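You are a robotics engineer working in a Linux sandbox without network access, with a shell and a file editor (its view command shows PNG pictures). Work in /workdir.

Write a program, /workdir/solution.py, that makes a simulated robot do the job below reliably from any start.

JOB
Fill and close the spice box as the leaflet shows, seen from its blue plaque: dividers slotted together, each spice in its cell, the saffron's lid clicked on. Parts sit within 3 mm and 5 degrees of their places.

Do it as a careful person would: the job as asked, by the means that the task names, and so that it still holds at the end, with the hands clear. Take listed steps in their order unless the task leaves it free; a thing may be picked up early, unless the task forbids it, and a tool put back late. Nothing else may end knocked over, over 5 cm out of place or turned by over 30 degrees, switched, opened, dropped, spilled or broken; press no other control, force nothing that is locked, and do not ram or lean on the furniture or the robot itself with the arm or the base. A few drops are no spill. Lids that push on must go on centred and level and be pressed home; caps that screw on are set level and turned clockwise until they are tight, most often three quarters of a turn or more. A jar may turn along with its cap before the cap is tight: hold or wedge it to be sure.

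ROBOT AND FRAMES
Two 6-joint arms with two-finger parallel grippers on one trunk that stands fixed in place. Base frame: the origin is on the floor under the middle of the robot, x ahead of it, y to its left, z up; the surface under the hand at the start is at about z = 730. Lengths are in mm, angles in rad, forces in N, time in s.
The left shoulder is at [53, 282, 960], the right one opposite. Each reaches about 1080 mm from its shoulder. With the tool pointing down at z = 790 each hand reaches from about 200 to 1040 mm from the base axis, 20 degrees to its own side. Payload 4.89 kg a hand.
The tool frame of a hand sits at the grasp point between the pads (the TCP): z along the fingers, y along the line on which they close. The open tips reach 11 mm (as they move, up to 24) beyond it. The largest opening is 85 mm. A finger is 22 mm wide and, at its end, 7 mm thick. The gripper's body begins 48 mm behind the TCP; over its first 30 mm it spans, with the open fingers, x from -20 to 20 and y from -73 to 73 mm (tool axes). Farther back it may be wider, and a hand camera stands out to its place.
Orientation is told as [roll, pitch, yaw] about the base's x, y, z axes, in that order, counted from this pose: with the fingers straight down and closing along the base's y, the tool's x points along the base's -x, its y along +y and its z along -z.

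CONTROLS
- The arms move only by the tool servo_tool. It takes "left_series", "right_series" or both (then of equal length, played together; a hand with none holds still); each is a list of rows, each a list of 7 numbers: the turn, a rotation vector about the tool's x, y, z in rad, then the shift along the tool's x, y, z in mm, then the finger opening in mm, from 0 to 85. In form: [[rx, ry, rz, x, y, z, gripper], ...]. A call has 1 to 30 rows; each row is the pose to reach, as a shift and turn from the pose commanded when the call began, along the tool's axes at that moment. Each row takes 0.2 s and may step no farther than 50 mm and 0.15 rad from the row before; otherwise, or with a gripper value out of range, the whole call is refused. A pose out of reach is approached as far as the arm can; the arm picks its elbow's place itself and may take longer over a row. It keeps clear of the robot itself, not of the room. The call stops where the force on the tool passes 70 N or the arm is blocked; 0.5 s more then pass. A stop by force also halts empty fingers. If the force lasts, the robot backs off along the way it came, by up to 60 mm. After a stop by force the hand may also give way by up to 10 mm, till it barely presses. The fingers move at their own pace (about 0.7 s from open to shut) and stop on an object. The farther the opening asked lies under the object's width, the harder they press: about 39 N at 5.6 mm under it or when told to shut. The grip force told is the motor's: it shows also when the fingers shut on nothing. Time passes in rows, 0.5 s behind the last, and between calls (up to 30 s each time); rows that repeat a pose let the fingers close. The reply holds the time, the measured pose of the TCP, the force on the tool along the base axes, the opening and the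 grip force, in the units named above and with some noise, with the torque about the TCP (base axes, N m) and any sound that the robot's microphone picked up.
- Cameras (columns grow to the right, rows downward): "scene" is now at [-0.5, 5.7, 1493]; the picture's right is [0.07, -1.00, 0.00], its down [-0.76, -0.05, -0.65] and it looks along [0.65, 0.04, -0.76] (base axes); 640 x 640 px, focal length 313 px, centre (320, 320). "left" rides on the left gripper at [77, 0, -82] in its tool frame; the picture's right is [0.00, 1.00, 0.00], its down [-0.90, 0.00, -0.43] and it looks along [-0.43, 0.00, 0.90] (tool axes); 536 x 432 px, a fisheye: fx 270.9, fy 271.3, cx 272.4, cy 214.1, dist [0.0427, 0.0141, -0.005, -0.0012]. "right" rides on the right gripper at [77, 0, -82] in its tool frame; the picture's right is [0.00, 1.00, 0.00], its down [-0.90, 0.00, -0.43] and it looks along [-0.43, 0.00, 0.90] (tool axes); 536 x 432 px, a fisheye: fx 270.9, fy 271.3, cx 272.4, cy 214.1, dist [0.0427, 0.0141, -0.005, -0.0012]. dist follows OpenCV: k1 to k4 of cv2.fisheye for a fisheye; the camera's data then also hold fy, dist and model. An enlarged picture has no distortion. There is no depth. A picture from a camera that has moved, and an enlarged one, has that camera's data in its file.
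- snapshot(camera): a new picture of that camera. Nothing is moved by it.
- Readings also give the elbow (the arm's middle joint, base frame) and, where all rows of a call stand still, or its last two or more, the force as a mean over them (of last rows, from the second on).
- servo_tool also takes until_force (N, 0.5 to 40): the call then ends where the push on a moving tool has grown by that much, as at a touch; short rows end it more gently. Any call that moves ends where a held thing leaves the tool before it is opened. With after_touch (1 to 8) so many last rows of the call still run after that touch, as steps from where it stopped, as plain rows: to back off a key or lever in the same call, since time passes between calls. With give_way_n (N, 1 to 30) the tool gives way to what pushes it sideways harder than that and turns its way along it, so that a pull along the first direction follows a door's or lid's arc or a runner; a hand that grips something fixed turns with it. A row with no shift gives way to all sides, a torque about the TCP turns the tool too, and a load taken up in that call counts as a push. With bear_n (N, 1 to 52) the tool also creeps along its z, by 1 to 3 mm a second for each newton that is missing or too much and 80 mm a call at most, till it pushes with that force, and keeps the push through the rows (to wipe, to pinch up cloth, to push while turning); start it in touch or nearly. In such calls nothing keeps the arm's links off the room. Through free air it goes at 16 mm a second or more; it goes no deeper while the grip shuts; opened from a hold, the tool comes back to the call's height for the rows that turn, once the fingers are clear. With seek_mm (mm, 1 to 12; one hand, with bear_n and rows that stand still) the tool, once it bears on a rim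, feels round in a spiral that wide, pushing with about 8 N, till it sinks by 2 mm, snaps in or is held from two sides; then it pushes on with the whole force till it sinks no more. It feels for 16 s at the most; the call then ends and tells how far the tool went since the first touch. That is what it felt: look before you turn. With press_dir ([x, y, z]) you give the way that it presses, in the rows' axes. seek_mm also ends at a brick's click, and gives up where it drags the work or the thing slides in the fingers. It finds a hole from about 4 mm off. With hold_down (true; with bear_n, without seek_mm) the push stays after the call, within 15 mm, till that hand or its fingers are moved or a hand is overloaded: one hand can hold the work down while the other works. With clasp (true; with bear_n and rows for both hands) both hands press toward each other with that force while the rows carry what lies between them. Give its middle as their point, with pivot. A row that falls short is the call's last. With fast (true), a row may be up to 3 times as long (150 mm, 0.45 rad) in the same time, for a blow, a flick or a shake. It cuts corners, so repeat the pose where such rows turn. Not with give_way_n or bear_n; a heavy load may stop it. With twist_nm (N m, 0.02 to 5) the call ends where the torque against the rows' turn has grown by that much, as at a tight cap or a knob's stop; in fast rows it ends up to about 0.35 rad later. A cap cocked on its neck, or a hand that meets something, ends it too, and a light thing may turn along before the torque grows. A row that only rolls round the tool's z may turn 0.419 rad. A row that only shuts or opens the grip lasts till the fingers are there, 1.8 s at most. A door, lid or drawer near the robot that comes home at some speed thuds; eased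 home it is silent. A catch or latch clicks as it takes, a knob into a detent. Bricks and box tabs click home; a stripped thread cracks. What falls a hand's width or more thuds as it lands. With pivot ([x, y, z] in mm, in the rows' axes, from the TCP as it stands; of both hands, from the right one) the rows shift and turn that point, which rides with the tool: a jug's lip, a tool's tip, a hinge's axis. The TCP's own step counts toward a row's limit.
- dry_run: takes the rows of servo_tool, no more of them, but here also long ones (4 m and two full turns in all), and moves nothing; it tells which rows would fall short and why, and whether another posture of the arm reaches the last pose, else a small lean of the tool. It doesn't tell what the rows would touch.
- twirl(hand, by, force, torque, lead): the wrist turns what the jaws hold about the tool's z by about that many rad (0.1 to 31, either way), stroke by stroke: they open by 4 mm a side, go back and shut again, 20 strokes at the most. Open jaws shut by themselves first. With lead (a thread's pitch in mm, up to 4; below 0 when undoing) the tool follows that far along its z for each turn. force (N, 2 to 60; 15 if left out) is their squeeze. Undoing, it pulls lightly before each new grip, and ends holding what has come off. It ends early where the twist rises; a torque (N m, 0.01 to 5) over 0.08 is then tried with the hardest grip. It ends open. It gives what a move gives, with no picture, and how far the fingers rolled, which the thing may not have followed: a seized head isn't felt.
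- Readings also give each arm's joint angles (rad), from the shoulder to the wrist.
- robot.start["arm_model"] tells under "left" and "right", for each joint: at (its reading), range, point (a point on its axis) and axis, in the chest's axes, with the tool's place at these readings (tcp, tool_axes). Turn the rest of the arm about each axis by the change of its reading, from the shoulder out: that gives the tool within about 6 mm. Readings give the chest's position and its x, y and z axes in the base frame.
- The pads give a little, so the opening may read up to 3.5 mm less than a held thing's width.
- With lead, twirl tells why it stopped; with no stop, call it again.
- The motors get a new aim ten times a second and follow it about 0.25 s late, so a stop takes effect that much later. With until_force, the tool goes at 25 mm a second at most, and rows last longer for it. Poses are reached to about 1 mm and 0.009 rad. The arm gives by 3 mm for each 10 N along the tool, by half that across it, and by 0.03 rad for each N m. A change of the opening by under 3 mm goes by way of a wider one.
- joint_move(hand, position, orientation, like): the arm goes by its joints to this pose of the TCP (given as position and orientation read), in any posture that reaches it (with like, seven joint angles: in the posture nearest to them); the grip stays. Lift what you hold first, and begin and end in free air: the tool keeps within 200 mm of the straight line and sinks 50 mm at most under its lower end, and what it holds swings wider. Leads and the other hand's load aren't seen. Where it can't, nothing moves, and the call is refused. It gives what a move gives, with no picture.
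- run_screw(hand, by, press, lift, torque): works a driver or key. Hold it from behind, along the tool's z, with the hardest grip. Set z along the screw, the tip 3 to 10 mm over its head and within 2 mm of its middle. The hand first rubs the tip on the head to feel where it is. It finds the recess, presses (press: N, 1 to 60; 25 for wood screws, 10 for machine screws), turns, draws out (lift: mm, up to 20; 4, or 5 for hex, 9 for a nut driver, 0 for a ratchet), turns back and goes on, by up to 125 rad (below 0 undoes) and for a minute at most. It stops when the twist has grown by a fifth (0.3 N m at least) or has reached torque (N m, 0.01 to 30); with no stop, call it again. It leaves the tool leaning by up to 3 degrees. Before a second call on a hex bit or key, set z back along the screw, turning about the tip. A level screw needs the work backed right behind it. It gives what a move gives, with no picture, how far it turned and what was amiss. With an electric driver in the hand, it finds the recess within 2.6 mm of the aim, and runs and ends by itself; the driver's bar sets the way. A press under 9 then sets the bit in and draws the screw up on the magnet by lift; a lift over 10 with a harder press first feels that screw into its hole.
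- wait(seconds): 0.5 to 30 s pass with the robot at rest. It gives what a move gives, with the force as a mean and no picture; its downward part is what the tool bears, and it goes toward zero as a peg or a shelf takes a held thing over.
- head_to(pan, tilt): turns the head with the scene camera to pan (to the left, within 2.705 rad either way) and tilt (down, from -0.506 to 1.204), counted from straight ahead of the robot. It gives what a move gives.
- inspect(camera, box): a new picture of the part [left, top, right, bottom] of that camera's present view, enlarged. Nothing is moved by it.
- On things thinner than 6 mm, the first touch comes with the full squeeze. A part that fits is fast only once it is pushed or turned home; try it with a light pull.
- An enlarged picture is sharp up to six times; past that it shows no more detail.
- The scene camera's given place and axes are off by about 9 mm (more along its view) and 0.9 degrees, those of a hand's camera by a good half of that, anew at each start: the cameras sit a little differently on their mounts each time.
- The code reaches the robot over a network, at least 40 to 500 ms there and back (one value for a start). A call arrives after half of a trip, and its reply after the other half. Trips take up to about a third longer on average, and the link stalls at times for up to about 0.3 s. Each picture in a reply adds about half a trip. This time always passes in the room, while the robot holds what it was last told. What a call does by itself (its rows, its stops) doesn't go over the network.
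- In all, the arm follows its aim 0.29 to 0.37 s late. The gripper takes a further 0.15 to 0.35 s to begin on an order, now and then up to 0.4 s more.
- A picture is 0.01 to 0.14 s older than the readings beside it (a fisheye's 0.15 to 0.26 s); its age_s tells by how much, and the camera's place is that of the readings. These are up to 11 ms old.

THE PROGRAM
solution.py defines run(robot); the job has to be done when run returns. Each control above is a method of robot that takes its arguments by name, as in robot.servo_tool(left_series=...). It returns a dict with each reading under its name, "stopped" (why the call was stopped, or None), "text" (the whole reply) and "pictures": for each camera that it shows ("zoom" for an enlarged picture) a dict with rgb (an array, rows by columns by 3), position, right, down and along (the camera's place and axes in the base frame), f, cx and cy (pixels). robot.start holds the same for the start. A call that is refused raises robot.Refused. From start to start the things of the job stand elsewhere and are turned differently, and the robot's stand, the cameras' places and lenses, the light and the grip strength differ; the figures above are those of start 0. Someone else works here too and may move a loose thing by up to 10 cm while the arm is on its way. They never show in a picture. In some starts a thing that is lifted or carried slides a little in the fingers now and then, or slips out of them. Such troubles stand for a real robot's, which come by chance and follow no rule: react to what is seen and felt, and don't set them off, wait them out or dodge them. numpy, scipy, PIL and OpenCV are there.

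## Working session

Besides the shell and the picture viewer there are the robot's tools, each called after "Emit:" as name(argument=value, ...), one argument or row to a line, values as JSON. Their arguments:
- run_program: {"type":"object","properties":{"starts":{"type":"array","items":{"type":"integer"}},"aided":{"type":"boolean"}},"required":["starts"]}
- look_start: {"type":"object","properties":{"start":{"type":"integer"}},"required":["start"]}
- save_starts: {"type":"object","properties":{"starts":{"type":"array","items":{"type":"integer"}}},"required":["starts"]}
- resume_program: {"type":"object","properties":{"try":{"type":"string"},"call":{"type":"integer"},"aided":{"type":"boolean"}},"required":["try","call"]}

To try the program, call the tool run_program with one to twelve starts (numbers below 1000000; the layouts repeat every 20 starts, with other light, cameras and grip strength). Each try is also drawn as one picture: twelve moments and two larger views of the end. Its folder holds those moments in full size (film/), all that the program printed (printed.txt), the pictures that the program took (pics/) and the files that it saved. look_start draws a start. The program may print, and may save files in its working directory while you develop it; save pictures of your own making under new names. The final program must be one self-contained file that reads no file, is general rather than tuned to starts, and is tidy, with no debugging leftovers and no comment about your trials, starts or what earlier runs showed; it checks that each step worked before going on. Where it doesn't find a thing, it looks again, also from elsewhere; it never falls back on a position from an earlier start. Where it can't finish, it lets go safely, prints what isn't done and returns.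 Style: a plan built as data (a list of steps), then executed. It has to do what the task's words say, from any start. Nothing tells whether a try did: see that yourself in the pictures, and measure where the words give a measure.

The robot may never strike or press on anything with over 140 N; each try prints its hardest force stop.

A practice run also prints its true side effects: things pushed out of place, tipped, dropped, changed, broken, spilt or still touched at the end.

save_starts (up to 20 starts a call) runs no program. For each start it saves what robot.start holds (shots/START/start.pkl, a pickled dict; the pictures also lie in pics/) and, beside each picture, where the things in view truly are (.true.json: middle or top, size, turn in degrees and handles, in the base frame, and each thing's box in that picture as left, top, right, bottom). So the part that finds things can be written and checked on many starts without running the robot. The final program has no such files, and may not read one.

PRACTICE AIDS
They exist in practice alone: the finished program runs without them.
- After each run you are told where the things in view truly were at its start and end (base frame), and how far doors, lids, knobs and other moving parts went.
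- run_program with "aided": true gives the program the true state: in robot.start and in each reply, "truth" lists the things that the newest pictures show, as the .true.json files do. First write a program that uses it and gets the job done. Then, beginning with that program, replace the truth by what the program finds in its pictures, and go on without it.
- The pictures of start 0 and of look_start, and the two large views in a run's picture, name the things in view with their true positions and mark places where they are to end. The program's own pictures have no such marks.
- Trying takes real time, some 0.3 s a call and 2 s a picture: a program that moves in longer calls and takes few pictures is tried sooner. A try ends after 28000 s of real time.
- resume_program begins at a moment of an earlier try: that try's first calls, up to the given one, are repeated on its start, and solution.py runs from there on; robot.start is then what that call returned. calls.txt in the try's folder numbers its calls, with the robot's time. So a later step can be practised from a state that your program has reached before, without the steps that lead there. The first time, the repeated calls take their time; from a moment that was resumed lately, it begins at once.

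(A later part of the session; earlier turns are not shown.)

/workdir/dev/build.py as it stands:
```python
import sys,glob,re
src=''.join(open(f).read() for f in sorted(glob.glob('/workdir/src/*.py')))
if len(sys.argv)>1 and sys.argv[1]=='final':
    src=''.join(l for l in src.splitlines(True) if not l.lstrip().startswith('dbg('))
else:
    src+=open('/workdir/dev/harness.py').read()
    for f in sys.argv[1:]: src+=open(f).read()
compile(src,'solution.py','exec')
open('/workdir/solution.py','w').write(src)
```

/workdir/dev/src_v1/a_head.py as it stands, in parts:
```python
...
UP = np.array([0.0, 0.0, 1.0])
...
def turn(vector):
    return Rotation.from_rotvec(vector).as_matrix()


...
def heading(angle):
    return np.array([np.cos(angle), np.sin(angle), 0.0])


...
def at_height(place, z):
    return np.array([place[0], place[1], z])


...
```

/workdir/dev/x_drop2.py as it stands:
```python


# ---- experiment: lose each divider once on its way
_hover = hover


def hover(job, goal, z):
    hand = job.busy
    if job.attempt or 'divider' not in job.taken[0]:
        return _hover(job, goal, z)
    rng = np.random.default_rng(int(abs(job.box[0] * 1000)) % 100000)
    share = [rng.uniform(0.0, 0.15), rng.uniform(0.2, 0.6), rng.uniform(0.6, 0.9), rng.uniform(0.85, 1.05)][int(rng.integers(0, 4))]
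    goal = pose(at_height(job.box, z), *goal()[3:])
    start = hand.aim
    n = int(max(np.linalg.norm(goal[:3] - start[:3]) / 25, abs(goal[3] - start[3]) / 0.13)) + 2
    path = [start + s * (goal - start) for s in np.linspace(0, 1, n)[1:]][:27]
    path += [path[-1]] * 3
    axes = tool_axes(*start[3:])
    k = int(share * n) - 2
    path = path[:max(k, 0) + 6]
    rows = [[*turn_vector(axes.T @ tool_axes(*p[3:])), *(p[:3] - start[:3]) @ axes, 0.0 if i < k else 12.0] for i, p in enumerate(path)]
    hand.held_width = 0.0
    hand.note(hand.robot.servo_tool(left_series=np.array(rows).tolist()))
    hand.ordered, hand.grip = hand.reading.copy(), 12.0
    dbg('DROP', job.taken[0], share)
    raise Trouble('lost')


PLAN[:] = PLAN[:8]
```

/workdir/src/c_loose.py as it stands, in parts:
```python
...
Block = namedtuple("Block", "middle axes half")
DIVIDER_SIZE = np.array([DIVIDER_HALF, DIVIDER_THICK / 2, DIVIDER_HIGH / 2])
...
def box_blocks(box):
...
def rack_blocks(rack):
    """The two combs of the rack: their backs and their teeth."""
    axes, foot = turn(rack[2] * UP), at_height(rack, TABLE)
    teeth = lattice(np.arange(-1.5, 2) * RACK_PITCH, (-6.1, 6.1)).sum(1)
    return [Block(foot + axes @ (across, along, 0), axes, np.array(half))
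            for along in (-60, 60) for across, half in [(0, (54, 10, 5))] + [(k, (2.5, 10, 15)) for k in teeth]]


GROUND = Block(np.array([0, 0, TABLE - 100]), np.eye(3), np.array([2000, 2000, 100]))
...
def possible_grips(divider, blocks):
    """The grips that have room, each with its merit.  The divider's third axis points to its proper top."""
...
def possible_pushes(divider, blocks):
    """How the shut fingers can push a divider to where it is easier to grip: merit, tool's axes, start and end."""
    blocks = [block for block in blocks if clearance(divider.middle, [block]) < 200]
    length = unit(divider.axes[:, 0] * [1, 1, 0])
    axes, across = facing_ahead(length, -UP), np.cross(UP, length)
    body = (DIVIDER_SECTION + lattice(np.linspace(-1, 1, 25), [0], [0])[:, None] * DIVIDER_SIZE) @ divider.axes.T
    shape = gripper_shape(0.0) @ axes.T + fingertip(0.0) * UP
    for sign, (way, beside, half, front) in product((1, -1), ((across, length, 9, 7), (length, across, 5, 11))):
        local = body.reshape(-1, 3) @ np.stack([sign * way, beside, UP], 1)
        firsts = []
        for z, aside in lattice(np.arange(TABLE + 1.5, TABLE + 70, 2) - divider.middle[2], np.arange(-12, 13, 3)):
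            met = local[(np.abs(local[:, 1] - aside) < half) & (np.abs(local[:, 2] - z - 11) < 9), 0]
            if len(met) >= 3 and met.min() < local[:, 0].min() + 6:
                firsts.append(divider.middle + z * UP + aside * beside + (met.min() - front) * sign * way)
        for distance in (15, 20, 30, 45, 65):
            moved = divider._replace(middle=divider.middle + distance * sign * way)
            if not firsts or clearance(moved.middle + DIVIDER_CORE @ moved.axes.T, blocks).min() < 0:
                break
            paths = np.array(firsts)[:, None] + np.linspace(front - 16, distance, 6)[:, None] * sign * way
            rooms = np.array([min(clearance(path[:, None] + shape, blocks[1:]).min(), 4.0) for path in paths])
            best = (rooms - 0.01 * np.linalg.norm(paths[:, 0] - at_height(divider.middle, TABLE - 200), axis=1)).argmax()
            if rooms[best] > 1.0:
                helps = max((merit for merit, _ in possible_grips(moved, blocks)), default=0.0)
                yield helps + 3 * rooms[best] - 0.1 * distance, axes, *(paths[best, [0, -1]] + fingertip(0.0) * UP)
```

```bash
cd /workdir && python3 - <<'EOF'
def rep(a,b):
    global s
    assert s.count(a)==1,a
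    s=s.replace(a,b)
p='src/c_loose.py';s=open(p).read()
rep('''            if len(met) >= 3 and met.min() < local[:, 0].min() + 6:
''','''            if (met < local[:, 0].min() + 6).sum() >= 3:
''')
open(p,'w').write(s)
EOF
cat > dev/t_push.py <<'EOF'
import sys;sys.path.insert(0,'dev')
from t_fall import *
# synthetic cases at the rack
rack=np.array([500.,300,0.0]);box=np.array([500.,0,0.3])
def slot(k,tilt=0): return Block(np.array([500+(k-1.5)*30,300,750.]),turn(np.pi/2*UP)@turn([tilt,0,0]),DIVIDER_SIZE)
B=[GROUND]+box_blocks(box)+rack_blocks(rack)+[slot(2),slot(3)]
def show(name,b):
    t0=time.process_time()
    g=max(possible_grips(b,B),key=lambda p:p[0],default=None)
    print(name,'top',b.axes[:,2],g and ('merit %.0f'%g[0],'flat' if g[1].flat else 'edge',g[1].along,'open %.0f'%g[1].opening,'tilt %.0f'%np.degrees(np.arccos(-g[1].axes[2,2]))))
    if not g:
        for p in sorted(possible_pushes(b,B),key=lambda p:-p[0])[:3]: print('   PUSH %.0f'%p[0],p[2]-b.middle,p[2][2]-24.2,(p[3]-p[2]),'%.1fs'%(time.process_time()-t0))
for off in (0,5,10,15):
    show(f'lean {off}',Block(np.array([485+17.4,300+off,748.5]),turn(np.pi/2*UP)@turn([np.radians(35),0,0]),DIVIDER_SIZE))
    show(f'flat {off}',Block(np.array([497.,300+off,747.5]),turn(np.pi/2*UP)@turn([np.radians(90),0,0]),DIVIDER_SIZE))
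show('by wall',Block(at_height(box,732.5)+117*heading(0.3),turn((0.3+np.pi/2)*UP)@turn([np.radians(90),0,0]),DIVIDER_SIZE))
show('upside down',Block(np.array([500,160,745.]),turn([np.pi,0,0]),DIVIDER_SIZE))
EOF
python3 dev/t_push.py
```

```text
lean 0 top [ 0.57 -0.    0.82] None
   PUSH 32 [  -9.  -105.6    7.2] 731.5 [ 0. 20.  0.] 13.6s
   PUSH 32 [ -9.  105.6   7.2] 731.5 [  0. -20.   0.] 13.6s
flat 0 top [ 1. -0.  0.] None
   PUSH 26 [  -3.  -105.6    8.2] 731.5 [ 0. 20.  0.] 20.1s
   PUSH 26 [ -3.  105.6   8.2] 731.5 [  0. -20.   0.] 20.1s
   PUSH 21 [  -3.  -105.6   24.2] 747.5 [ 0. 25.  0.] 20.1s
lean 5 top [ 0.57 -0.    0.82] None
   PUSH 32 [ -9.  105.6   7.2] 731.5 [  0. -25.   0.] 11.7s
   PUSH 29 [ -9.  105.6   7.2] 731.5 [  0. -20.   0.] 11.7s
flat 5 top [ 1. -0.  0.] None
   PUSH 25 [ -3.  105.6   8.2] 731.5 [  0. -25.   0.] 16.9s
   PUSH 23 [ -3.  105.6   8.2] 731.5 [  0. -20.   0.] 16.9s
   PUSH 21 [  -3.  -105.6   24.2] 747.5 [ 0. 20.  0.] 16.9s
lean 10 top [ 0.57 -0.    0.82] ('merit 19', 'edge', np.float64(-93.0), 'open 20', 'tilt 18')
flat 10 top [ 1. -0.  0.] ('merit 12', 'flat', np.float64(-93.0), 'open 40', 'tilt 0')
lean 15 top [ 0.57 -0.    0.82] ('merit 22', 'edge', np.float64(-93.0), 'open 20', 'tilt 18')
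flat 15 top [ 1. -0.  0.] ('merit 15', 'flat', np.float64(-93.0), 'open 40', 'tilt 0')
by wall top [0.96 0.3  0.  ] None
   PUSH 21 [  31.21 -100.88   23.2 ] 731.5 [-7.39 23.88  0.  ] 2.6s
   PUSH 21 [-31.21 100.88  23.2 ] 731.5 [  7.39 -23.88   0.  ] 2.6s
   PUSH 21 [  31.21 -100.88   23.2 ] 731.5 [-10.34  33.44   0.  ] 2.6s
upside down top [ 0. -0. -1.] None
   PUSH 10 [  0.  -18.5  10.7] 731.5 [ 0. 24.  0.] 14.2s
   PUSH 10 [-105.6    0.    10.7] 731.5 [20.  0.  0.] 14.2s
   PUSH 10 [ 0.  18.5 10.7] 731.5 [  0. -24.   0.] 14.2s
```

```bash
cd /workdir && python3 - <<'EOF'
p='dev/x_drop2.py';s=open(p).read()
s=s.replace("[rng.uniform(0.0, 0.15), rng.uniform(0.2, 0.6), rng.uniform(0.6, 0.9), rng.uniform(0.85, 1.05)][int(rng.integers(0, 4))]","[rng.uniform(0.0, 0.15), rng.uniform(0.2, 0.6), rng.uniform(0.6, 0.9), rng.uniform(0.85, 1.05)][[0, 0, 0, 1, 2, 3][int(rng.integers(0, 6))]]")
s+="ATTEMPTS = 4\n"
open(p,'w').write(s)
EOF
python3 dev/build.py dev/x_drop2.py
```

```text
(no output)
```

Emit:
run_program(
  starts=[23,25,26,27,28,29,30,31,34,40,48,49],
  aided=true,
)

```text
start 23: the program ran to its end; ended at 367 s after 124 calls; force stops 0; side effects: none; picture: runs/019_start23/film.png
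truly, at the start (base frame, mm): spice box middle [574.0, -26.0, 748.0], turned -92.0 degrees; dark divider middle [442.0, 245.0, 750.0], turned -111.0 degrees; dark divider middle [470.0, 234.0, 750.0], turned -111.0 degrees; pale divider middle [498.0, 223.0, 750.0], turned -111.0 degrees; pale divider middle [526.0, 212.0, 750.0], turned -111.0 degrees; turmeric cup middle [407.0, -352.0, 753.0], turned 80.0 degrees; chilli cup middle [409.0, -140.0, 753.0], turned -13.0 degrees; cumin cup middle [689.0, -278.0, 753.0], turned 0.0 degrees; cardamom cup middle [405.0, -43.0, 753.0], turned 132.0 degrees; saffron cup middle [507.0, -397.0, 753.0], turned -72.0 degrees; salt cup middle [590.0, -216.0, 753.0], turned 71.0 degrees; nigella cup middle [511.0, -309.0, 753.0], turned -97.0 degrees; rose petal cup middle [706.0, -170.0, 753.0], turned -177.0 degrees; sumac cup middle [322.0, -149.0, 753.0], turned 160.0 degrees; spice box lid middle [728.0, 217.0, 761.0], turned -169.0 degrees; saffron cup lid middle [725.0, 30.0, 736.0], turned 80.0 degrees
truly, at the end (base frame, mm): spice box middle [574.0, -26.0, 748.0], turned -92.0 degrees; dark divider middle [443.0, 226.0, 749.0], turned -111.0 degrees; dark divider middle [470.0, 234.0, 750.0], turned -111.0 degrees; pale divider middle [498.0, 223.0, 750.0], turned -111.0 degrees; pale divider middle [526.0, 212.0, 750.0], turned -111.0 degrees; turmeric cup middle [407.0, -352.0, 753.0], turned 80.0 degrees; chilli cup middle [409.0, -140.0, 753.0], turned -13.0 degrees; cumin cup middle [689.0, -278.0, 753.0], turned 0.0 degrees; cardamom cup middle [405.0, -43.0, 753.0], turned 132.0 degrees; saffron cup middle [507.0, -397.0, 753.0], turned -72.0 degrees; salt cup middle [590.0, -216.0, 753.0], turned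 71.0 degrees; nigella cup middle [511.0, -309.0, 753.0], turned -97.0 degrees; rose petal cup middle [706.0, -170.0, 753.0], turned -177.0 degrees; sumac cup middle [322.0, -149.0, 753.0], turned 160.0 degrees; spice box lid middle [728.0, 217.0, 761.0], turned -169.0 degrees; saffron cup lid middle [725.0, 30.0, 736.0], turned 80.0 degrees
fit the far dark divider: lost
fit the far dark divider: row 1 steps farther than a row can; nothing moved
  letting go: the left hand did not get to its place (None)
fit the far dark divider: row 1 steps farther than a row can; nothing moved
  letting go: the left hand did not get to its place (None)
fit the far dark divider: the left hand did not get to its place (None)
Not done: fit the far dark divider; fit the near dark divider; fit the left pale divider; fit the right pale divider

start 25: the program ran to its end; ended at 918 s after 284 calls; force stops 0; side effects: none; picture: runs/019_start25/film.png
truly, at the start (base frame, mm): spice box middle [590.0, 115.0, 748.0], turned -94.0 degrees; dark divider middle [591.0, 365.0, 750.0], turned -75.0 degrees; dark divider middle [620.0, 373.0, 750.0], turned -75.0 degrees; pale divider middle [649.0, 380.0, 750.0], turned -75.0 degrees; pale divider middle [678.0, 388.0, 750.0], turned -75.0 degrees; turmeric cup middle [495.0, -160.0, 753.0], turned 11.0 degrees; chilli cup middle [764.0, -149.0, 753.0], turned -95.0 degrees; cumin cup middle [780.0, 54.0, 753.0], turned 134.0 degrees; cardamom cup middle [571.0, -146.0, 753.0], turned -180.0 degrees; saffron cup middle [974.0, -238.0, 753.0], turned 82.0 degrees; salt cup middle [516.0, -70.0, 753.0], turned 88.0 degrees; nigella cup middle [659.0, -251.0, 753.0], turned -129.0 degrees; rose petal cup middle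 [760.0, -60.0, 753.0], turned -82.0 degrees; sumac cup middle [836.0, -211.0, 753.0], turned 169.0 degrees; spice box lid middle [946.0, 397.0, 761.0], turned 160.0 degrees; saffron cup lid middle [754.0, 145.0, 736.0], turned -87.0 degrees
truly, at the end (base frame, mm): spice box middle [590.0, 115.0, 748.0], turned -94.0 degrees; dark divider middle [561.0, -100.0, 732.0], turned 16.0 degrees; dark divider middle [621.0, 373.0, 750.0], turned -76.0 degrees; pale divider middle [650.0, 380.0, 750.0], turned -76.0 degrees; pale divider middle [679.0, 388.0, 750.0], turned -76.0 degrees; turmeric cup middle [495.0, -160.0, 753.0], turned 11.0 degrees; chilli cup middle [764.0, -149.0, 753.0], turned -95.0 degrees; cumin cup middle [780.0, 54.0, 753.0], turned 134.0 degrees; cardamom cup middle [571.0, -146.0, 753.0], turned -180.0 degrees; saffron cup middle [974.0, -238.0, 753.0], turned 82.0 degrees; salt cup middle [516.0, -71.0, 753.0], turned 89.0 degrees; nigella cup middle [659.0, -251.0, 753.0], turned -129.0 degrees; rose petal cup middle [760.0, -60.0, 753.0], turned -82.0 degrees; sumac cup middle [836.0, -211.0, 753.0], turned 169.0 degrees; spice box lid middle [946.0, 397.0, 761.0], turned 160.0 degrees; saffron cup lid middle [754.0, 145.0, 736.0], turned -87.0 degrees
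fit the far dark divider: lost
fit the far dark divider: the fingers shut to 0 mm, not 30 mm
fit the far dark divider: the part slipped out of the fingers
fit the far dark divider: the far dark divider is not to be seen
Not done: fit the far dark divider; fit the near dark divider; fit the left pale divider; fit the right pale divider

start 26: the program ran to its end; ended at 571 s after 206 calls; force stops 0; side effects: none; picture: runs/019_start26/film.png
truly, at the start (base frame, mm): spice box middle [431.0, 189.0, 748.0], turned 3.0 degrees; dark divider middle [457.0, 423.0, 750.0], turned -73.0 degrees; dark divider middle [485.0, 432.0, 750.0], turned -73.0 degrees; pale divider middle [514.0, 441.0, 750.0], turned -73.0 degrees; pale divider middle [543.0, 449.0, 750.0], turned -73.0 degrees; turmeric cup middle [545.0, 15.0, 753.0], turned 145.0 degrees; chilli cup middle [446.0, 13.0, 753.0], turned 93.0 degrees; cumin cup middle [735.0, -137.0, 753.0], turned 9.0 degrees; cardamom cup middle [711.0, 250.0, 753.0], turned -5.0 degrees; saffron cup middle [784.0, -227.0, 753.0], turned 41.0 degrees; salt cup middle [635.0, 47.0, 753.0], turned 55.0 degrees; nigella cup middle [637.0, 154.0, 753.0], turned -71.0 degrees; rose petal cup middle [724.0, 124.0, 753.0], turned -9.0 degrees; sumac cup middle [491.0, -172.0, 753.0], turned -42.0 degrees; spice box lid middle [822.0, 437.0, 761.0], turned -130.0 degrees; saffron cup lid middle [740.0, 35.0, 736.0], turned 149.0 degrees
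truly, at the end (base frame, mm): spice box middle [431.0, 189.0, 748.0], turned 3.0 degrees; dark divider middle [421.0, 182.0, 755.0], turned -16.0 degrees; dark divider middle [488.0, 434.0, 750.0], turned -71.0 degrees; pale divider middle [516.0, 443.0, 750.0], turned -71.0 degrees; pale divider middle [544.0, 452.0, 750.0], turned -71.0 degrees; turmeric cup middle [545.0, 15.0, 753.0], turned 145.0 degrees; chilli cup middle [446.0, 13.0, 753.0], turned 93.0 degrees; cumin cup middle [735.0, -137.0, 753.0], turned 9.0 degrees; cardamom cup middle [711.0, 250.0, 753.0], turned -5.0 degrees; saffron cup middle [784.0, -227.0, 753.0], turned 41.0 degrees; salt cup middle [635.0, 47.0, 753.0], turned 55.0 degrees; nigella cup middle [637.0, 154.0, 753.0], turned -71.0 degrees; rose petal cup middle [724.0, 124.0, 753.0], turned -9.0 degrees; sumac cup middle [491.0, -172.0, 753.0], turned -42.0 degrees; spice box lid middle [822.0, 437.0, 761.0], turned -130.0 degrees; saffron cup lid middle [740.0, 35.0, 736.0], turned 149.0 degrees
align the right camera: the blue plaque is not to be seen
fit the far dark divider: lost
fit the far dark divider: the fingers shut to 0 mm, not 30 mm
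fit the far dark divider: the part slipped out of the fingers
fit the far dark divider: the part slipped out of the fingers
Not done: fit the far dark divider; fit the near dark divider; fit the left pale divider; fit the right pale divider

start 27: the program ran to its end; ended at 1210 s after 394 calls; force stops 0; side effects: none; picture: runs/019_start27/film.png
truly, at the start (base frame, mm): spice box middle [666.0, 38.0, 748.0], turned -89.0 degrees; dark divider middle [507.0, 251.0, 750.0], turned -83.0 degrees; dark divider middle [537.0, 254.0, 750.0], turned -83.0 degrees; pale divider middle [567.0, 258.0, 750.0], turned -83.0 degrees; pale divider middle [596.0, 261.0, 750.0], turned -83.0 degrees; turmeric cup middle [601.0, -249.0, 753.0], turned 38.0 degrees; chilli cup middle [579.0, -133.0, 753.0], turned 43.0 degrees; cumin cup middle [781.0, -368.0, 753.0], turned -85.0 degrees; cardamom cup middle [453.0, -336.0, 753.0], turned 71.0 degrees; saffron cup middle [801.0, -187.0, 753.0], turned 96.0 degrees; salt cup middle [488.0, 57.0, 753.0], turned -115.0 degrees; nigella cup middle [686.0, -342.0, 753.0], turned 25.0 degrees; rose petal cup middle [684.0, -118.0, 753.0], turned 134.0 degrees; sumac cup middle [705.0, -227.0, 753.0], turned 65.0 degrees; spice box lid middle [882.0, 284.0, 761.0], turned 159.0 degrees; saffron cup lid middle [826.0, 57.0, 736.0], turned 62.0 degrees
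truly, at the end (base frame, mm): spice box middle [665.0, 38.0, 748.0], turned -88.0 degrees; dark divider middle [695.0, 38.0, 752.0], turned 92.0 degrees; dark divider middle [636.0, 37.0, 752.0], turned -88.0 degrees; pale divider middle [664.0, 67.0, 752.0], turned 2.0 degrees; pale divider middle [667.0, 8.0, 752.0], turned 1.0 degrees; turmeric cup middle [601.0, -249.0, 753.0], turned 38.0 degrees; chilli cup middle [579.0, -133.0, 753.0], turned 43.0 degrees; cumin cup middle [781.0, -368.0, 753.0], turned -85.0 degrees; cardamom cup middle [453.0, -336.0, 753.0], turned 71.0 degrees; saffron cup middle [801.0, -187.0, 753.0], turned 96.0 degrees; salt cup middle [488.0, 57.0, 753.0], turned -115.0 degrees; nigella cup middle [686.0, -342.0, 753.0], turned 25.0 degrees; rose petal cup middle [684.0, -118.0, 753.0], turned 134.0 degrees; sumac cup middle [705.0, -227.0, 753.0], turned 65.0 degrees; spice box lid middle [882.0, 284.0, 761.0], turned 159.0 degrees; saffron cup lid middle [826.0, 57.0, 736.0], turned 62.0 degrees
fit the far dark divider: lost
fit the near dark divider: lost
fit the left pale divider: lost
fit the right pale divider: the right pale divider is not to be seen
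The box is filled and closed.

start 28: the program ran to its end; ended at 1632 s after 517 calls; force stops 0; side effects: none; picture: runs/019_start28/film.png
truly, at the start (base frame, mm): spice box middle [719.0, 120.0, 748.0], turned -90.0 degrees; dark divider middle [494.0, 386.0, 750.0], turned -127.0 degrees; dark divider middle [518.0, 368.0, 750.0], turned -127.0 degrees; pale divider middle [542.0, 350.0, 750.0], turned -127.0 degrees; pale divider middle [566.0, 332.0, 750.0], turned -127.0 degrees; turmeric cup middle [768.0, -185.0, 753.0], turned 133.0 degrees; chilli cup middle [529.0, 88.0, 753.0], turned -80.0 degrees; cumin cup middle [429.0, -169.0, 753.0], turned -31.0 degrees; cardamom cup middle [861.0, 135.0, 753.0], turned 174.0 degrees; saffron cup middle [876.0, -243.0, 753.0], turned -116.0 degrees; salt cup middle [674.0, -179.0, 753.0], turned -121.0 degrees; nigella cup middle [456.0, -58.0, 753.0], turned 0.0 degrees; rose petal cup middle [601.0, -58.0, 753.0], turned 119.0 degrees; sumac cup middle [844.0, -79.0, 753.0], turned 131.0 degrees; spice box lid middle [870.0, 363.0, 761.0], turned -80.0 degrees; saffron cup lid middle [871.0, 30.0, 736.0], turned 93.0 degrees
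truly, at the end (base frame, mm): spice box middle [718.0, 123.0, 748.0], turned -89.0 degrees; dark divider middle [748.0, 123.0, 752.0], turned 91.0 degrees; dark divider middle [689.0, 122.0, 752.0], turned 91.0 degrees; pale divider middle [718.0, 152.0, 752.0], turned -179.0 degrees; pale divider middle [720.0, 93.0, 752.0], turned -179.0 degrees; turmeric cup middle [768.0, -185.0, 753.0], turned 133.0 degrees; chilli cup middle [530.0, 90.0, 753.0], turned -80.0 degrees; cumin cup middle [429.0, -169.0, 753.0], turned -31.0 degrees; cardamom cup middle [861.0, 135.0, 753.0], turned 174.0 degrees; saffron cup middle [876.0, -243.0, 753.0], turned -116.0 degrees; salt cup middle [674.0, -179.0, 753.0], turned -121.0 degrees; nigella cup middle [456.0, -58.0, 753.0], turned 0.0 degrees; rose petal cup middle [601.0, -58.0, 753.0], turned 119.0 degrees; sumac cup middle [844.0, -79.0, 753.0], turned 131.0 degrees; spice box lid middle [870.0, 363.0, 761.0], turned -80.0 degrees; saffron cup lid middle [871.0, 30.0, 736.0], turned 93.0 degrees
fit the far dark divider: lost
fit the near dark divider: lost
fit the near dark divider: the part slipped out of the fingers
fit the near dark divider: the hand met something on its way down
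fit the left pale divider: lost
fit the right pale divider: lost
The box is filled and closed.

start 29: the program ran to its end; ended at 1139 s after 402 calls; force stops 0; side effects: none; picture: runs/019_start29/film.png
truly, at the start (base frame, mm): spice box middle [589.0, 59.0, 748.0], turned 6.0 degrees; dark divider middle [466.0, 305.0, 750.0], turned -88.0 degrees; dark divider middle [496.0, 306.0, 750.0], turned -88.0 degrees; pale divider middle [526.0, 307.0, 750.0], turned -88.0 degrees; pale divider middle [556.0, 309.0, 750.0], turned -88.0 degrees; turmeric cup middle [774.0, -225.0, 753.0], turned 120.0 degrees; chilli cup middle [579.0, -313.0, 753.0], turned -105.0 degrees; cumin cup middle [421.0, -114.0, 753.0], turned 164.0 degrees; cardamom cup middle [433.0, -26.0, 753.0], turned -102.0 degrees; saffron cup middle [755.0, -44.0, 753.0], turned 22.0 degrees; salt cup middle [557.0, -153.0, 753.0], turned -111.0 degrees; nigella cup middle [679.0, -258.0, 753.0], turned 89.0 degrees; rose petal cup middle [668.0, -113.0, 753.0], turned -138.0 degrees; sumac cup middle [338.0, -108.0, 753.0], turned 39.0 degrees; spice box lid middle [822.0, 336.0, 761.0], turned 89.0 degrees; saffron cup lid middle [758.0, 177.0, 736.0], turned 89.0 degrees
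truly, at the end (base frame, mm): spice box middle [592.0, 58.0, 748.0], turned 5.0 degrees; dark divider middle [589.0, 88.0, 752.0], turned 5.0 degrees; dark divider middle [595.0, 30.0, 752.0], turned -175.0 degrees; pale divider middle [562.0, 56.0, 752.0], turned -85.0 degrees; pale divider middle [622.0, 62.0, 752.0], turned -85.0 degrees; turmeric cup middle [774.0, -225.0, 753.0], turned 120.0 degrees; chilli cup middle [579.0, -313.0, 753.0], turned -105.0 degrees; cumin cup middle [421.0, -114.0, 753.0], turned 164.0 degrees; cardamom cup middle [433.0, -26.0, 753.0], turned -102.0 degrees; saffron cup middle [755.0, -44.0, 753.0], turned 22.0 degrees; salt cup middle [557.0, -153.0, 753.0], turned -111.0 degrees; nigella cup middle [679.0, -258.0, 753.0], turned 89.0 degrees; rose petal cup middle [668.0, -113.0, 753.0], turned -138.0 degrees; sumac cup middle [338.0, -108.0, 753.0], turned 39.0 degrees; spice box lid middle [822.0, 336.0, 761.0], turned 89.0 degrees; saffron cup lid middle [758.0, 177.0, 736.0], turned 89.0 degrees
fit the far dark divider: lost
fit the near dark divider: lost
fit the left pale divider: lost
fit the right pale divider: lost
The box is filled and closed.

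start 30: the program ran to its end; ended at 1183 s after 354 calls; force stops 0; side effects: none; picture: runs/019_start30/film.png
truly, at the start (base frame, mm): spice box middle [518.0, 79.0, 748.0], turned -52.0 degrees; dark divider middle [568.0, 350.0, 750.0], turned -102.0 degrees; dark divider middle [597.0, 344.0, 750.0], turned -102.0 degrees; pale divider middle [627.0, 338.0, 750.0], turned -102.0 degrees; pale divider middle [656.0, 331.0, 750.0], turned -102.0 degrees; turmeric cup middle [529.0, -157.0, 753.0], turned -163.0 degrees; chilli cup middle [417.0, -200.0, 753.0], turned -25.0 degrees; cumin cup middle [744.0, -204.0, 753.0], turned -153.0 degrees; cardamom cup middle [615.0, -231.0, 753.0], turned -8.0 degrees; saffron cup middle [867.0, -322.0, 753.0], turned 163.0 degrees; salt cup middle [659.0, -144.0, 753.0], turned 151.0 degrees; nigella cup middle [512.0, -241.0, 753.0], turned 13.0 degrees; rose petal cup middle [759.0, -100.0, 753.0], turned 96.0 degrees; sumac cup middle [777.0, -302.0, 753.0], turned -24.0 degrees; spice box lid middle [850.0, 335.0, 761.0], turned -98.0 degrees; saffron cup lid middle [717.0, 24.0, 736.0], turned -54.0 degrees
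truly, at the end (base frame, mm): spice box middle [517.0, 78.0, 748.0], turned -52.0 degrees; dark divider middle [540.0, 96.0, 752.0], turned 128.0 degrees; dark divider middle [494.0, 60.0, 752.0], turned 128.0 degrees; pale divider middle [499.0, 101.0, 752.0], turned -142.0 degrees; pale divider middle [535.0, 54.0, 752.0], turned -142.0 degrees; turmeric cup middle [529.0, -157.0, 753.0], turned -163.0 degrees; chilli cup middle [417.0, -200.0, 753.0], turned -25.0 degrees; cumin cup middle [744.0, -204.0, 753.0], turned -153.0 degrees; cardamom cup middle [615.0, -231.0, 753.0], turned -8.0 degrees; saffron cup middle [867.0, -322.0, 753.0], turned 163.0 degrees; salt cup middle [659.0, -144.0, 753.0], turned 151.0 degrees; nigella cup middle [512.0, -241.0, 753.0], turned 13.0 degrees; rose petal cup middle [759.0, -100.0, 753.0], turned 96.0 degrees; sumac cup middle [777.0, -302.0, 753.0], turned -24.0 degrees; spice box lid middle [850.0, 335.0, 761.0], turned -98.0 degrees; saffron cup lid middle [717.0, 24.0, 736.0], turned -54.0 degrees
fit the far dark divider: lost
fit the near dark divider: lost
fit the left pale divider: lost
fit the right pale divider: lost
The box is filled and closed.

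start 31: the program ran to its end; ended at 1083 s after 377 calls; force stops 0; side effects: none; picture: runs/019_start31/film.png
truly, at the start (base frame, mm): spice box middle [608.0, 84.0, 748.0], turned -102.0 degrees; dark divider middle [513.0, 338.0, 750.0], turned -109.0 degrees; dark divider middle [542.0, 329.0, 750.0], turned -109.0 degrees; pale divider middle [570.0, 319.0, 750.0], turned -109.0 degrees; pale divider middle [598.0, 310.0, 750.0], turned -109.0 degrees; turmeric cup middle [566.0, -253.0, 753.0], turned 49.0 degrees; chilli cup middle [476.0, -259.0, 753.0], turned 60.0 degrees; cumin cup middle [650.0, -168.0, 753.0], turned -14.0 degrees; cardamom cup middle [362.0, -211.0, 753.0], turned 45.0 degrees; saffron cup middle [681.0, -90.0, 753.0], turned 177.0 degrees; salt cup middle [501.0, -163.0, 753.0], turned 165.0 degrees; nigella cup middle [405.0, -112.0, 753.0], turned -8.0 degrees; rose petal cup middle [347.0, 83.0, 753.0], turned 121.0 degrees; sumac cup middle [427.0, 56.0, 753.0], turned 89.0 degrees; spice box lid middle [776.0, 350.0, 761.0], turned -98.0 degrees; saffron cup lid middle [576.0, -129.0, 736.0], turned -88.0 degrees
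truly, at the end (base frame, mm): spice box middle [608.0, 83.0, 748.0], turned -103.0 degrees; dark divider middle [637.0, 77.0, 752.0], turned -103.0 degrees; dark divider middle [580.0, 90.0, 752.0], turned -103.0 degrees; pale divider middle [614.0, 113.0, 752.0], turned 167.0 degrees; pale divider middle [602.0, 54.0, 752.0], turned 167.0 degrees; turmeric cup middle [566.0, -253.0, 753.0], turned 49.0 degrees; chilli cup middle [476.0, -259.0, 753.0], turned 60.0 degrees; cumin cup middle [650.0, -168.0, 753.0], turned -14.0 degrees; cardamom cup middle [362.0, -211.0, 753.0], turned 45.0 degrees; saffron cup middle [681.0, -90.0, 753.0], turned 177.0 degrees; salt cup middle [501.0, -163.0, 753.0], turned 165.0 degrees; nigella cup middle [405.0, -112.0, 753.0], turned -8.0 degrees; rose petal cup middle [347.0, 83.0, 753.0], turned 121.0 degrees; sumac cup middle [427.0, 56.0, 753.0], turned 89.0 degrees; spice box lid middle [776.0, 350.0, 761.0], turned -98.0 degrees; saffron cup lid middle [576.0, -129.0, 736.0], turned -88.0 degrees
fit the far dark divider: the part slipped out of the fingers
fit the far dark divider: the part slipped out of the fingers
fit the near dark divider: lost
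fit the near dark divider: the fingers shut to 10 mm, not 5 mm
fit the near dark divider: the fingers shut to 10 mm, not 5 mm
fit the left pale divider: the left pale divider is not to be seen
fit the right pale divider: the right pale divider is not to be seen
The box is filled and closed.

start 34: the program ran to its end; ended at 1222 s after 383 calls; force stops 0; side effects: none; picture: runs/019_start34/film.png
truly, at the start (base frame, mm): spice box middle [657.0, -8.0, 748.0], turned -87.0 degrees; dark divider middle [604.0, 207.0, 750.0], turned -86.0 degrees; dark divider middle [634.0, 209.0, 750.0], turned -86.0 degrees; pale divider middle [664.0, 211.0, 750.0], turned -86.0 degrees; pale divider middle [694.0, 213.0, 750.0], turned -86.0 degrees; turmeric cup middle [695.0, -432.0, 753.0], turned -44.0 degrees; chilli cup middle [544.0, -381.0, 753.0], turned 1.0 degrees; cumin cup middle [752.0, -259.0, 753.0], turned -18.0 degrees; cardamom cup middle [503.0, -122.0, 753.0], turned 99.0 degrees; saffron cup middle [795.0, -370.0, 753.0], turned -168.0 degrees; salt cup middle [469.0, 3.0, 753.0], turned -3.0 degrees; nigella cup middle [487.0, -211.0, 753.0], turned -147.0 degrees; rose petal cup middle [677.0, -175.0, 753.0], turned 141.0 degrees; sumac cup middle [631.0, -340.0, 753.0], turned -69.0 degrees; spice box lid middle [840.0, 226.0, 761.0], turned -98.0 degrees; saffron cup lid middle [812.0, -43.0, 736.0], turned 7.0 degrees
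truly, at the end (base frame, mm): spice box middle [657.0, -11.0, 748.0], turned -87.0 degrees; dark divider middle [687.0, -9.0, 752.0], turned -86.0 degrees; dark divider middle [628.0, -13.0, 752.0], turned -87.0 degrees; pale divider middle [656.0, 18.0, 752.0], turned 4.0 degrees; pale divider middle [659.0, -40.0, 752.0], turned 3.0 degrees; turmeric cup middle [695.0, -432.0, 753.0], turned -44.0 degrees; chilli cup middle [544.0, -381.0, 753.0], turned 1.0 degrees; cumin cup middle [752.0, -259.0, 753.0], turned -18.0 degrees; cardamom cup middle [503.0, -122.0, 753.0], turned 99.0 degrees; saffron cup middle [795.0, -370.0, 753.0], turned -168.0 degrees; salt cup middle [469.0, 3.0, 753.0], turned -3.0 degrees; nigella cup middle [487.0, -211.0, 753.0], turned -147.0 degrees; rose petal cup middle [677.0, -175.0, 753.0], turned 141.0 degrees; sumac cup middle [631.0, -340.0, 753.0], turned -69.0 degrees; spice box lid middle [840.0, 226.0, 761.0], turned -98.0 degrees; saffron cup lid middle [812.0, -43.0, 736.0], turned 7.0 degrees
fit the far dark divider: lost
fit the near dark divider: lost
fit the left pale divider: lost
fit the right pale divider: lost
The box is filled and closed.

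start 40: the program ran to its end; ended at 1272 s after 350 calls; force stops 0; side effects: none; picture: runs/019_start40/film.png
truly, at the start (base frame, mm): spice box middle [619.0, 70.0, 748.0], turned -90.0 degrees; dark divider middle [423.0, 343.0, 750.0], turned -129.0 degrees; dark divider middle [447.0, 324.0, 750.0], turned -129.0 degrees; pale divider middle [470.0, 305.0, 750.0], turned -129.0 degrees; pale divider middle [494.0, 287.0, 750.0], turned -129.0 degrees; turmeric cup middle [597.0, -240.0, 753.0], turned 123.0 degrees; chilli cup middle [593.0, -316.0, 753.0], turned 83.0 degrees; cumin cup middle [446.0, -164.0, 753.0], turned 38.0 degrees; cardamom cup middle [544.0, -104.0, 753.0], turned -25.0 degrees; saffron cup middle [498.0, -242.0, 753.0], turned -6.0 degrees; salt cup middle [725.0, -104.0, 753.0], turned 179.0 degrees; nigella cup middle [445.0, 116.0, 753.0], turned 5.0 degrees; rose petal cup middle [766.0, 175.0, 753.0], turned -20.0 degrees; sumac cup middle [672.0, -174.0, 753.0], turned -5.0 degrees; spice box lid middle [810.0, 358.0, 761.0], turned -87.0 degrees; saffron cup lid middle [718.0, -289.0, 736.0], turned 111.0 degrees
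truly, at the end (base frame, mm): spice box middle [619.0, 70.0, 748.0], turned -90.0 degrees; dark divider middle [614.0, 74.0, 767.0], turned 94.0 degrees; dark divider middle [447.0, 324.0, 750.0], turned -128.0 degrees; pale divider middle [471.0, 305.0, 750.0], turned -128.0 degrees; pale divider middle [494.0, 287.0, 750.0], turned -128.0 degrees; turmeric cup middle [597.0, -240.0, 753.0], turned 123.0 degrees; chilli cup middle [593.0, -316.0, 753.0], turned 83.0 degrees; cumin cup middle [446.0, -164.0, 753.0], turned 38.0 degrees; cardamom cup middle [544.0, -104.0, 753.0], turned -25.0 degrees; saffron cup middle [498.0, -242.0, 753.0], turned -6.0 degrees; salt cup middle [725.0, -104.0, 753.0], turned 179.0 degrees; nigella cup middle [445.0, 116.0, 753.0], turned 5.0 degrees; rose petal cup middle [766.0, 175.0, 753.0], turned -20.0 degrees; sumac cup middle [672.0, -174.0, 753.0], turned -5.0 degrees; spice box lid middle [810.0, 358.0, 761.0], turned -87.0 degrees; saffron cup lid middle [718.0, -289.0, 736.0], turned 111.0 degrees
fit the far dark divider: lost
fit the far dark divider: the left hand did not get to its place (None)
  letting go: the left hand did not get to its place (None)
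fit the far dark divider: the left hand did not get to its place (None)
  letting go: the left hand did not get to its place (None)
fit the far dark divider: the left hand did not get to its place (None)
  letting go: the left hand did not get to its place (None)
parking: the left hand did not get to its place (None)
Not done: fit the far dark divider; fit the near dark divider; fit the left pale divider; fit the right pale divider

start 48: the program ran to its end; ended at 1535 s after 474 calls; force stops 0; side effects: none; picture: runs/019_start48/film.png
truly, at the start (base frame, mm): spice box middle [719.0, 120.0, 748.0], turned -90.0 degrees; dark divider middle [494.0, 386.0, 750.0], turned -127.0 degrees; dark divider middle [518.0, 368.0, 750.0], turned -127.0 degrees; pale divider middle [542.0, 350.0, 750.0], turned -127.0 degrees; pale divider middle [566.0, 332.0, 750.0], turned -127.0 degrees; turmeric cup middle [768.0, -185.0, 753.0], turned 133.0 degrees; chilli cup middle [529.0, 88.0, 753.0], turned -80.0 degrees; cumin cup middle [429.0, -169.0, 753.0], turned -31.0 degrees; cardamom cup middle [861.0, 135.0, 753.0], turned 174.0 degrees; saffron cup middle [876.0, -243.0, 753.0], turned -116.0 degrees; salt cup middle [674.0, -179.0, 753.0], turned -121.0 degrees; nigella cup middle [456.0, -58.0, 753.0], turned 0.0 degrees; rose petal cup middle [601.0, -58.0, 753.0], turned 119.0 degrees; sumac cup middle [844.0, -79.0, 753.0], turned 131.0 degrees; spice box lid middle [870.0, 363.0, 761.0], turned -80.0 degrees; saffron cup lid middle [871.0, 30.0, 736.0], turned 93.0 degrees
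truly, at the end (base frame, mm): spice box middle [720.0, 118.0, 748.0], turned -90.0 degrees; dark divider middle [750.0, 118.0, 752.0], turned -90.0 degrees; dark divider middle [691.0, 118.0, 752.0], turned 90.0 degrees; pale divider middle [720.0, 147.0, 752.0], turned -180.0 degrees; pale divider middle [721.0, 89.0, 752.0], turned 180.0 degrees; turmeric cup middle [768.0, -185.0, 753.0], turned 133.0 degrees; chilli cup middle [529.0, 88.0, 753.0], turned -80.0 degrees; cumin cup middle [429.0, -169.0, 753.0], turned -31.0 degrees; cardamom cup middle [861.0, 135.0, 753.0], turned 174.0 degrees; saffron cup middle [876.0, -243.0, 753.0], turned -116.0 degrees; salt cup middle [674.0, -179.0, 753.0], turned -121.0 degrees; nigella cup middle [456.0, -58.0, 753.0], turned 0.0 degrees; rose petal cup middle [601.0, -58.0, 753.0], turned 119.0 degrees; sumac cup middle [844.0, -79.0, 753.0], turned 131.0 degrees; spice box lid middle [870.0, 363.0, 761.0], turned -80.0 degrees; saffron cup lid middle [871.0, 30.0, 736.0], turned 93.0 degrees
fit the far dark divider: lost
fit the far dark divider: the fingers shut to 11 mm, not 5 mm
fit the near dark divider: lost
fit the left pale divider: lost
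fit the right pale divider: lost
The box is filled and closed.

start 49: the program ran to its end; ended at 1408 s after 471 calls; force stops 0; side effects: none; picture: runs/019_start49/film.png
truly, at the start (base frame, mm): spice box middle [589.0, 59.0, 748.0], turned 6.0 degrees; dark divider middle [466.0, 305.0, 750.0], turned -88.0 degrees; dark divider middle [496.0, 306.0, 750.0], turned -88.0 degrees; pale divider middle [526.0, 307.0, 750.0], turned -88.0 degrees; pale divider middle [556.0, 309.0, 750.0], turned -88.0 degrees; turmeric cup middle [774.0, -225.0, 753.0], turned 120.0 degrees; chilli cup middle [579.0, -313.0, 753.0], turned -105.0 degrees; cumin cup middle [421.0, -114.0, 753.0], turned 164.0 degrees; cardamom cup middle [433.0, -26.0, 753.0], turned -102.0 degrees; saffron cup middle [755.0, -44.0, 753.0], turned 22.0 degrees; salt cup middle [557.0, -153.0, 753.0], turned -111.0 degrees; nigella cup middle [679.0, -258.0, 753.0], turned 89.0 degrees; rose petal cup middle [668.0, -113.0, 753.0], turned -138.0 degrees; sumac cup middle [338.0, -108.0, 753.0], turned 39.0 degrees; spice box lid middle [822.0, 336.0, 761.0], turned 89.0 degrees; saffron cup lid middle [758.0, 177.0, 736.0], turned 89.0 degrees
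truly, at the end (base frame, mm): spice box middle [588.0, 57.0, 748.0], turned 6.0 degrees; dark divider middle [585.0, 87.0, 752.0], turned 6.0 degrees; dark divider middle [591.0, 28.0, 752.0], turned -174.0 degrees; pale divider middle [558.0, 55.0, 752.0], turned -84.0 degrees; pale divider middle [617.0, 60.0, 752.0], turned -84.0 degrees; turmeric cup middle [774.0, -225.0, 753.0], turned 120.0 degrees; chilli cup middle [579.0, -313.0, 753.0], turned -105.0 degrees; cumin cup middle [421.0, -114.0, 753.0], turned 164.0 degrees; cardamom cup middle [433.0, -26.0, 753.0], turned -102.0 degrees; saffron cup middle [755.0, -44.0, 753.0], turned 22.0 degrees; salt cup middle [557.0, -153.0, 753.0], turned -111.0 degrees; nigella cup middle [679.0, -258.0, 753.0], turned 89.0 degrees; rose petal cup middle [668.0, -113.0, 753.0], turned -138.0 degrees; sumac cup middle [338.0, -108.0, 753.0], turned 39.0 degrees; spice box lid middle [822.0, 336.0, 761.0], turned 89.0 degrees; saffron cup lid middle [758.0, 177.0, 736.0], turned 89.0 degrees
fit the far dark divider: lost
fit the near dark divider: lost
fit the near dark divider: the part slipped out of the fingers
fit the left pale divider: lost
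fit the right pale divider: lost
The box is filled and closed.
```

```bash
cd /workdir; for s in 23 25 26 40; do echo == $s; grep -E "DROP|search|regrip|hand over|TROUBLE|CHECK|CRASH|CPU|push" runs/019_start$s/dbg.txt | cut -c1-200; done
```

```text
== 23
#53 DROP far dark divider 0.11
#53 TROUBLE lost
#68 search [470.66 181.76 765.85 1.280] 0.80 [441.78 226.54 749.53]
#78 search [441.78 226.54 749.53 -1.939] 0.77 [441.69 226.32 749.96]
#78 regrip far dark divider [441.69 226.32 749.96] [-0.790 0.307 0.531] [429.72 231.00 768.16 1.201 0.0023 -0.506] 24.06 False 0.00 True
#81 TROUBLE row 1 steps farther than a row can; nothing moved
#96 search [441.69 226.32 749.96 1.201] 0.82 [441.80 226.32 749.59]
#96 regrip far dark divider [441.80 226.32 749.59] [-0.784 0.306 0.540] [429.95 231.00 767.90 1.202 0.0047 -0.500] 23.98 False 0.00 True
#99 TROUBLE row 1 steps farther than a row can; nothing moved
#118 search [441.80 226.32 749.59 -1.940] 0.80 [441.78 226.30 749.66]
#118 regrip far dark divider [441.78 226.30 749.66] [-0.786 0.307 0.537] [429.90 230.98 767.94 1.201 0.0039 -0.502] 24.00 False 0.00 True
#120 TROUBLE the left hand did not get to its place (None)
CPU 227
== 25
#51 DROP far dark divider 0.11
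#51 TROUBLE lost
#66 search [592.09 364.37 765.85 -1.320] 0.76 [569.84 349.44 736.03]
#76 search [569.84 349.44 736.03 1.800] 0.75 [569.81 349.24 736.39]
#76 regrip far dark divider [569.81 349.24 736.39] [-0.952 -0.221 -0.211] [566.96 348.47 757.19 -1.341 0.0047 0.212] 37.00 True 0.00 False
#82 TROUBLE the fingers shut to 0 mm, not 30 mm
#97 search [569.81 349.24 736.39 1.800] 0.86 [564.47 348.24 733.10]
#97 regrip far dark divider [564.47 348.24 733.10] [-0.971 -0.238 0.0087] [562.27 357.95 753.74 -1.331 0.0022 -0.0087] 40.00 True 10.00 False
#107 TROUBLE the part slipped out of the fingers
#125 search [512.55 59.06 733.10 0.0202] 0.47 [585.13 115.41 738.39]
#139 search [585.13 115.41 738.39 -1.721] 0.39 [645.26 110.35 739.70]
#153 search [592.09 364.37 765.00 -1.320] 0.36 [633.35 378.46 765.95]
#167 search [633.35 378.46 765.95 -1.323] 0.36 [632.13 374.29 757.39]
#182 search [620.02 112.48 767.00 1.506] 0.47 [644.38 108.33 740.97]
#196 search [644.38 108.33 740.97 1.466] 0.42 [644.97 109.13 741.16]
#210 search [606.06 238.42 766.00 0.0934] 0.37 [599.28 216.16 755.39]
#224 search [599.28 216.16 755.39 -0.0652] 0.35 [597.62 215.71 755.59]
#238 search [580.92 465.13 764.20 -2.450] 0.43 [634.43 374.15 764.55]
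#252 search [634.43 374.15 764.55 -1.326] 0.38 [631.79 375.40 757.33]
#266 search [631.20 11.72 767.80 2.637] 0.48 [644.61 109.51 740.11]
#280 search [644.61 109.51 740.11 1.457] 0.42 [644.57 109.56 740.28]
#280 TROUBLE the far dark divider is not to be seen
CPU 742
== 26
#20 TROUBLE the blue plaque is not to be seen
#69 DROP far dark divider 0.06
#69 TROUBLE lost
#84 search [448.94 365.30 765.67 -0.944] 0.85 [432.83 398.67 736.32]
#94 search [432.83 398.67 736.32 1.967] 0.81 [432.88 398.59 736.41]
#94 regrip far dark divider [432.88 398.59 736.41] [-0.901 -0.375 -0.219] [430.00 397.36 757.19 -1.176 0.0016 0.221] 37.00 True 0.00 False
#101 TROUBLE the fingers shut to 0 mm, not 30 mm
#116 search [432.88 398.59 736.41 1.965] 0.77 [440.34 401.56 736.13]
#116 regrip far dark divider [440.34 401.56 736.13] [-0.927 -0.318 -0.199] [437.78 400.66 756.96 -1.240 0.0009 0.201] 37.00 True 0.00 False
#124 TROUBLE the part slipped out of the fingers
#143 search [440.34 401.56 736.13 -1.240] 0.89 [432.74 399.34 733.16]
#143 regrip far dark divider [432.74 399.34 733.16] [-0.946 -0.325 0.0094] [429.69 408.83 753.80 -1.240 0.0016 -0.0094] 40.00 True 10.00 False
#155 hand over [500.00 0.0000 920.00 0.350 -0.0019 -0.785] [518.04 -20.71 915.16] [571.53 -3.955 918.38 0.350 0.0000 0.785]
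#191 search [390.18 146.19 797.00 -0.731] 0.79 [389.78 144.74 783.12]
#191 regrip far dark divider [389.78 144.74 783.12] [-0.0042 -0.0024 1.000] [389.72 144.71 799.08 -0.726 -0.0015 0.0046] 15.00 False 0.00 True
#201 TROUBLE the part slipped out of the fingers
CPU 298
== 40
#52 DROP far dark divider 1.03
#52 TROUBLE lost
#67 search [577.42 124.29 765.39 -1.051] 0.61 [613.40 72.67 769.32]
#77 search [613.40 72.67 769.32 1.639] 0.47 [615.17 72.83 769.28]
#87 search [423.04 341.97 765.00 0.899] 0.41 [456.87 315.05 764.74]
#97 search [456.87 315.05 764.74 -2.240] 0.43 [454.27 314.83 759.49]
#107 search [648.53 68.31 767.00 -1.568] 0.59 [613.15 71.84 769.09]
#117 search [613.15 71.84 769.09 -1.499] 0.54 [613.21 72.21 769.66]
#127 search [535.78 205.14 766.00 -0.334] 0.47 [605.13 173.54 755.86]
#137 search [605.13 173.54 755.86 0.0005] 0.38 [628.42 171.18 746.99]
#139 TROUBLE the left hand did not get to its place (None)
#154 search [577.42 124.29 765.39 -1.051] 0.57 [613.48 72.35 769.56]
#164 search [613.48 72.35 769.56 1.642] 0.50 [613.24 72.19 769.66]
#174 search [423.04 341.97 765.00 0.899] 0.40 [455.67 314.00 764.96]
#184 search [455.67 314.00 764.96 0.901] 0.39 [456.52 316.18 761.14]
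#194 search [648.77 68.34 767.00 -1.568] 0.55 [613.10 72.20 769.67]
#204 search [613.10 72.20 769.67 -1.500] 0.51 [613.29 72.24 769.37]
#214 search [535.91 205.15 766.00 -0.334] 0.48 [610.40 173.11 755.71]
#224 search [610.40 173.11 755.71 -0.0046] 0.40 [624.35 170.79 745.09]
#226 TROUBLE the left hand did not get to its place (None)
#245 search [577.42 124.29 765.39 -1.051] 0.49 [619.53 74.50 770.87]
#259 search [619.53 74.50 770.87 -1.499] 0.55 [613.17 72.30 769.61]
#273 search [423.04 341.97 765.00 0.899] 0.37 [455.05 314.24 766.30]
#287 search [455.05 314.24 766.30 -2.243] 0.41 [456.47 316.23 761.11]
#301 search [648.71 68.61 767.00 -1.568] 0.58 [613.18 71.93 769.47]
#315 search [613.18 71.93 769.47 1.641] 0.58 [613.20 72.54 769.35]
#329 search [535.88 205.29 766.00 -0.335] 0.44 [610.63 173.84 756.30]
#343 search [610.63 173.84 756.30 0.0031] 0.42 [622.38 170.61 746.24]
#345 TROUBLE the left hand did not get to its place (None)
CPU 1067
```

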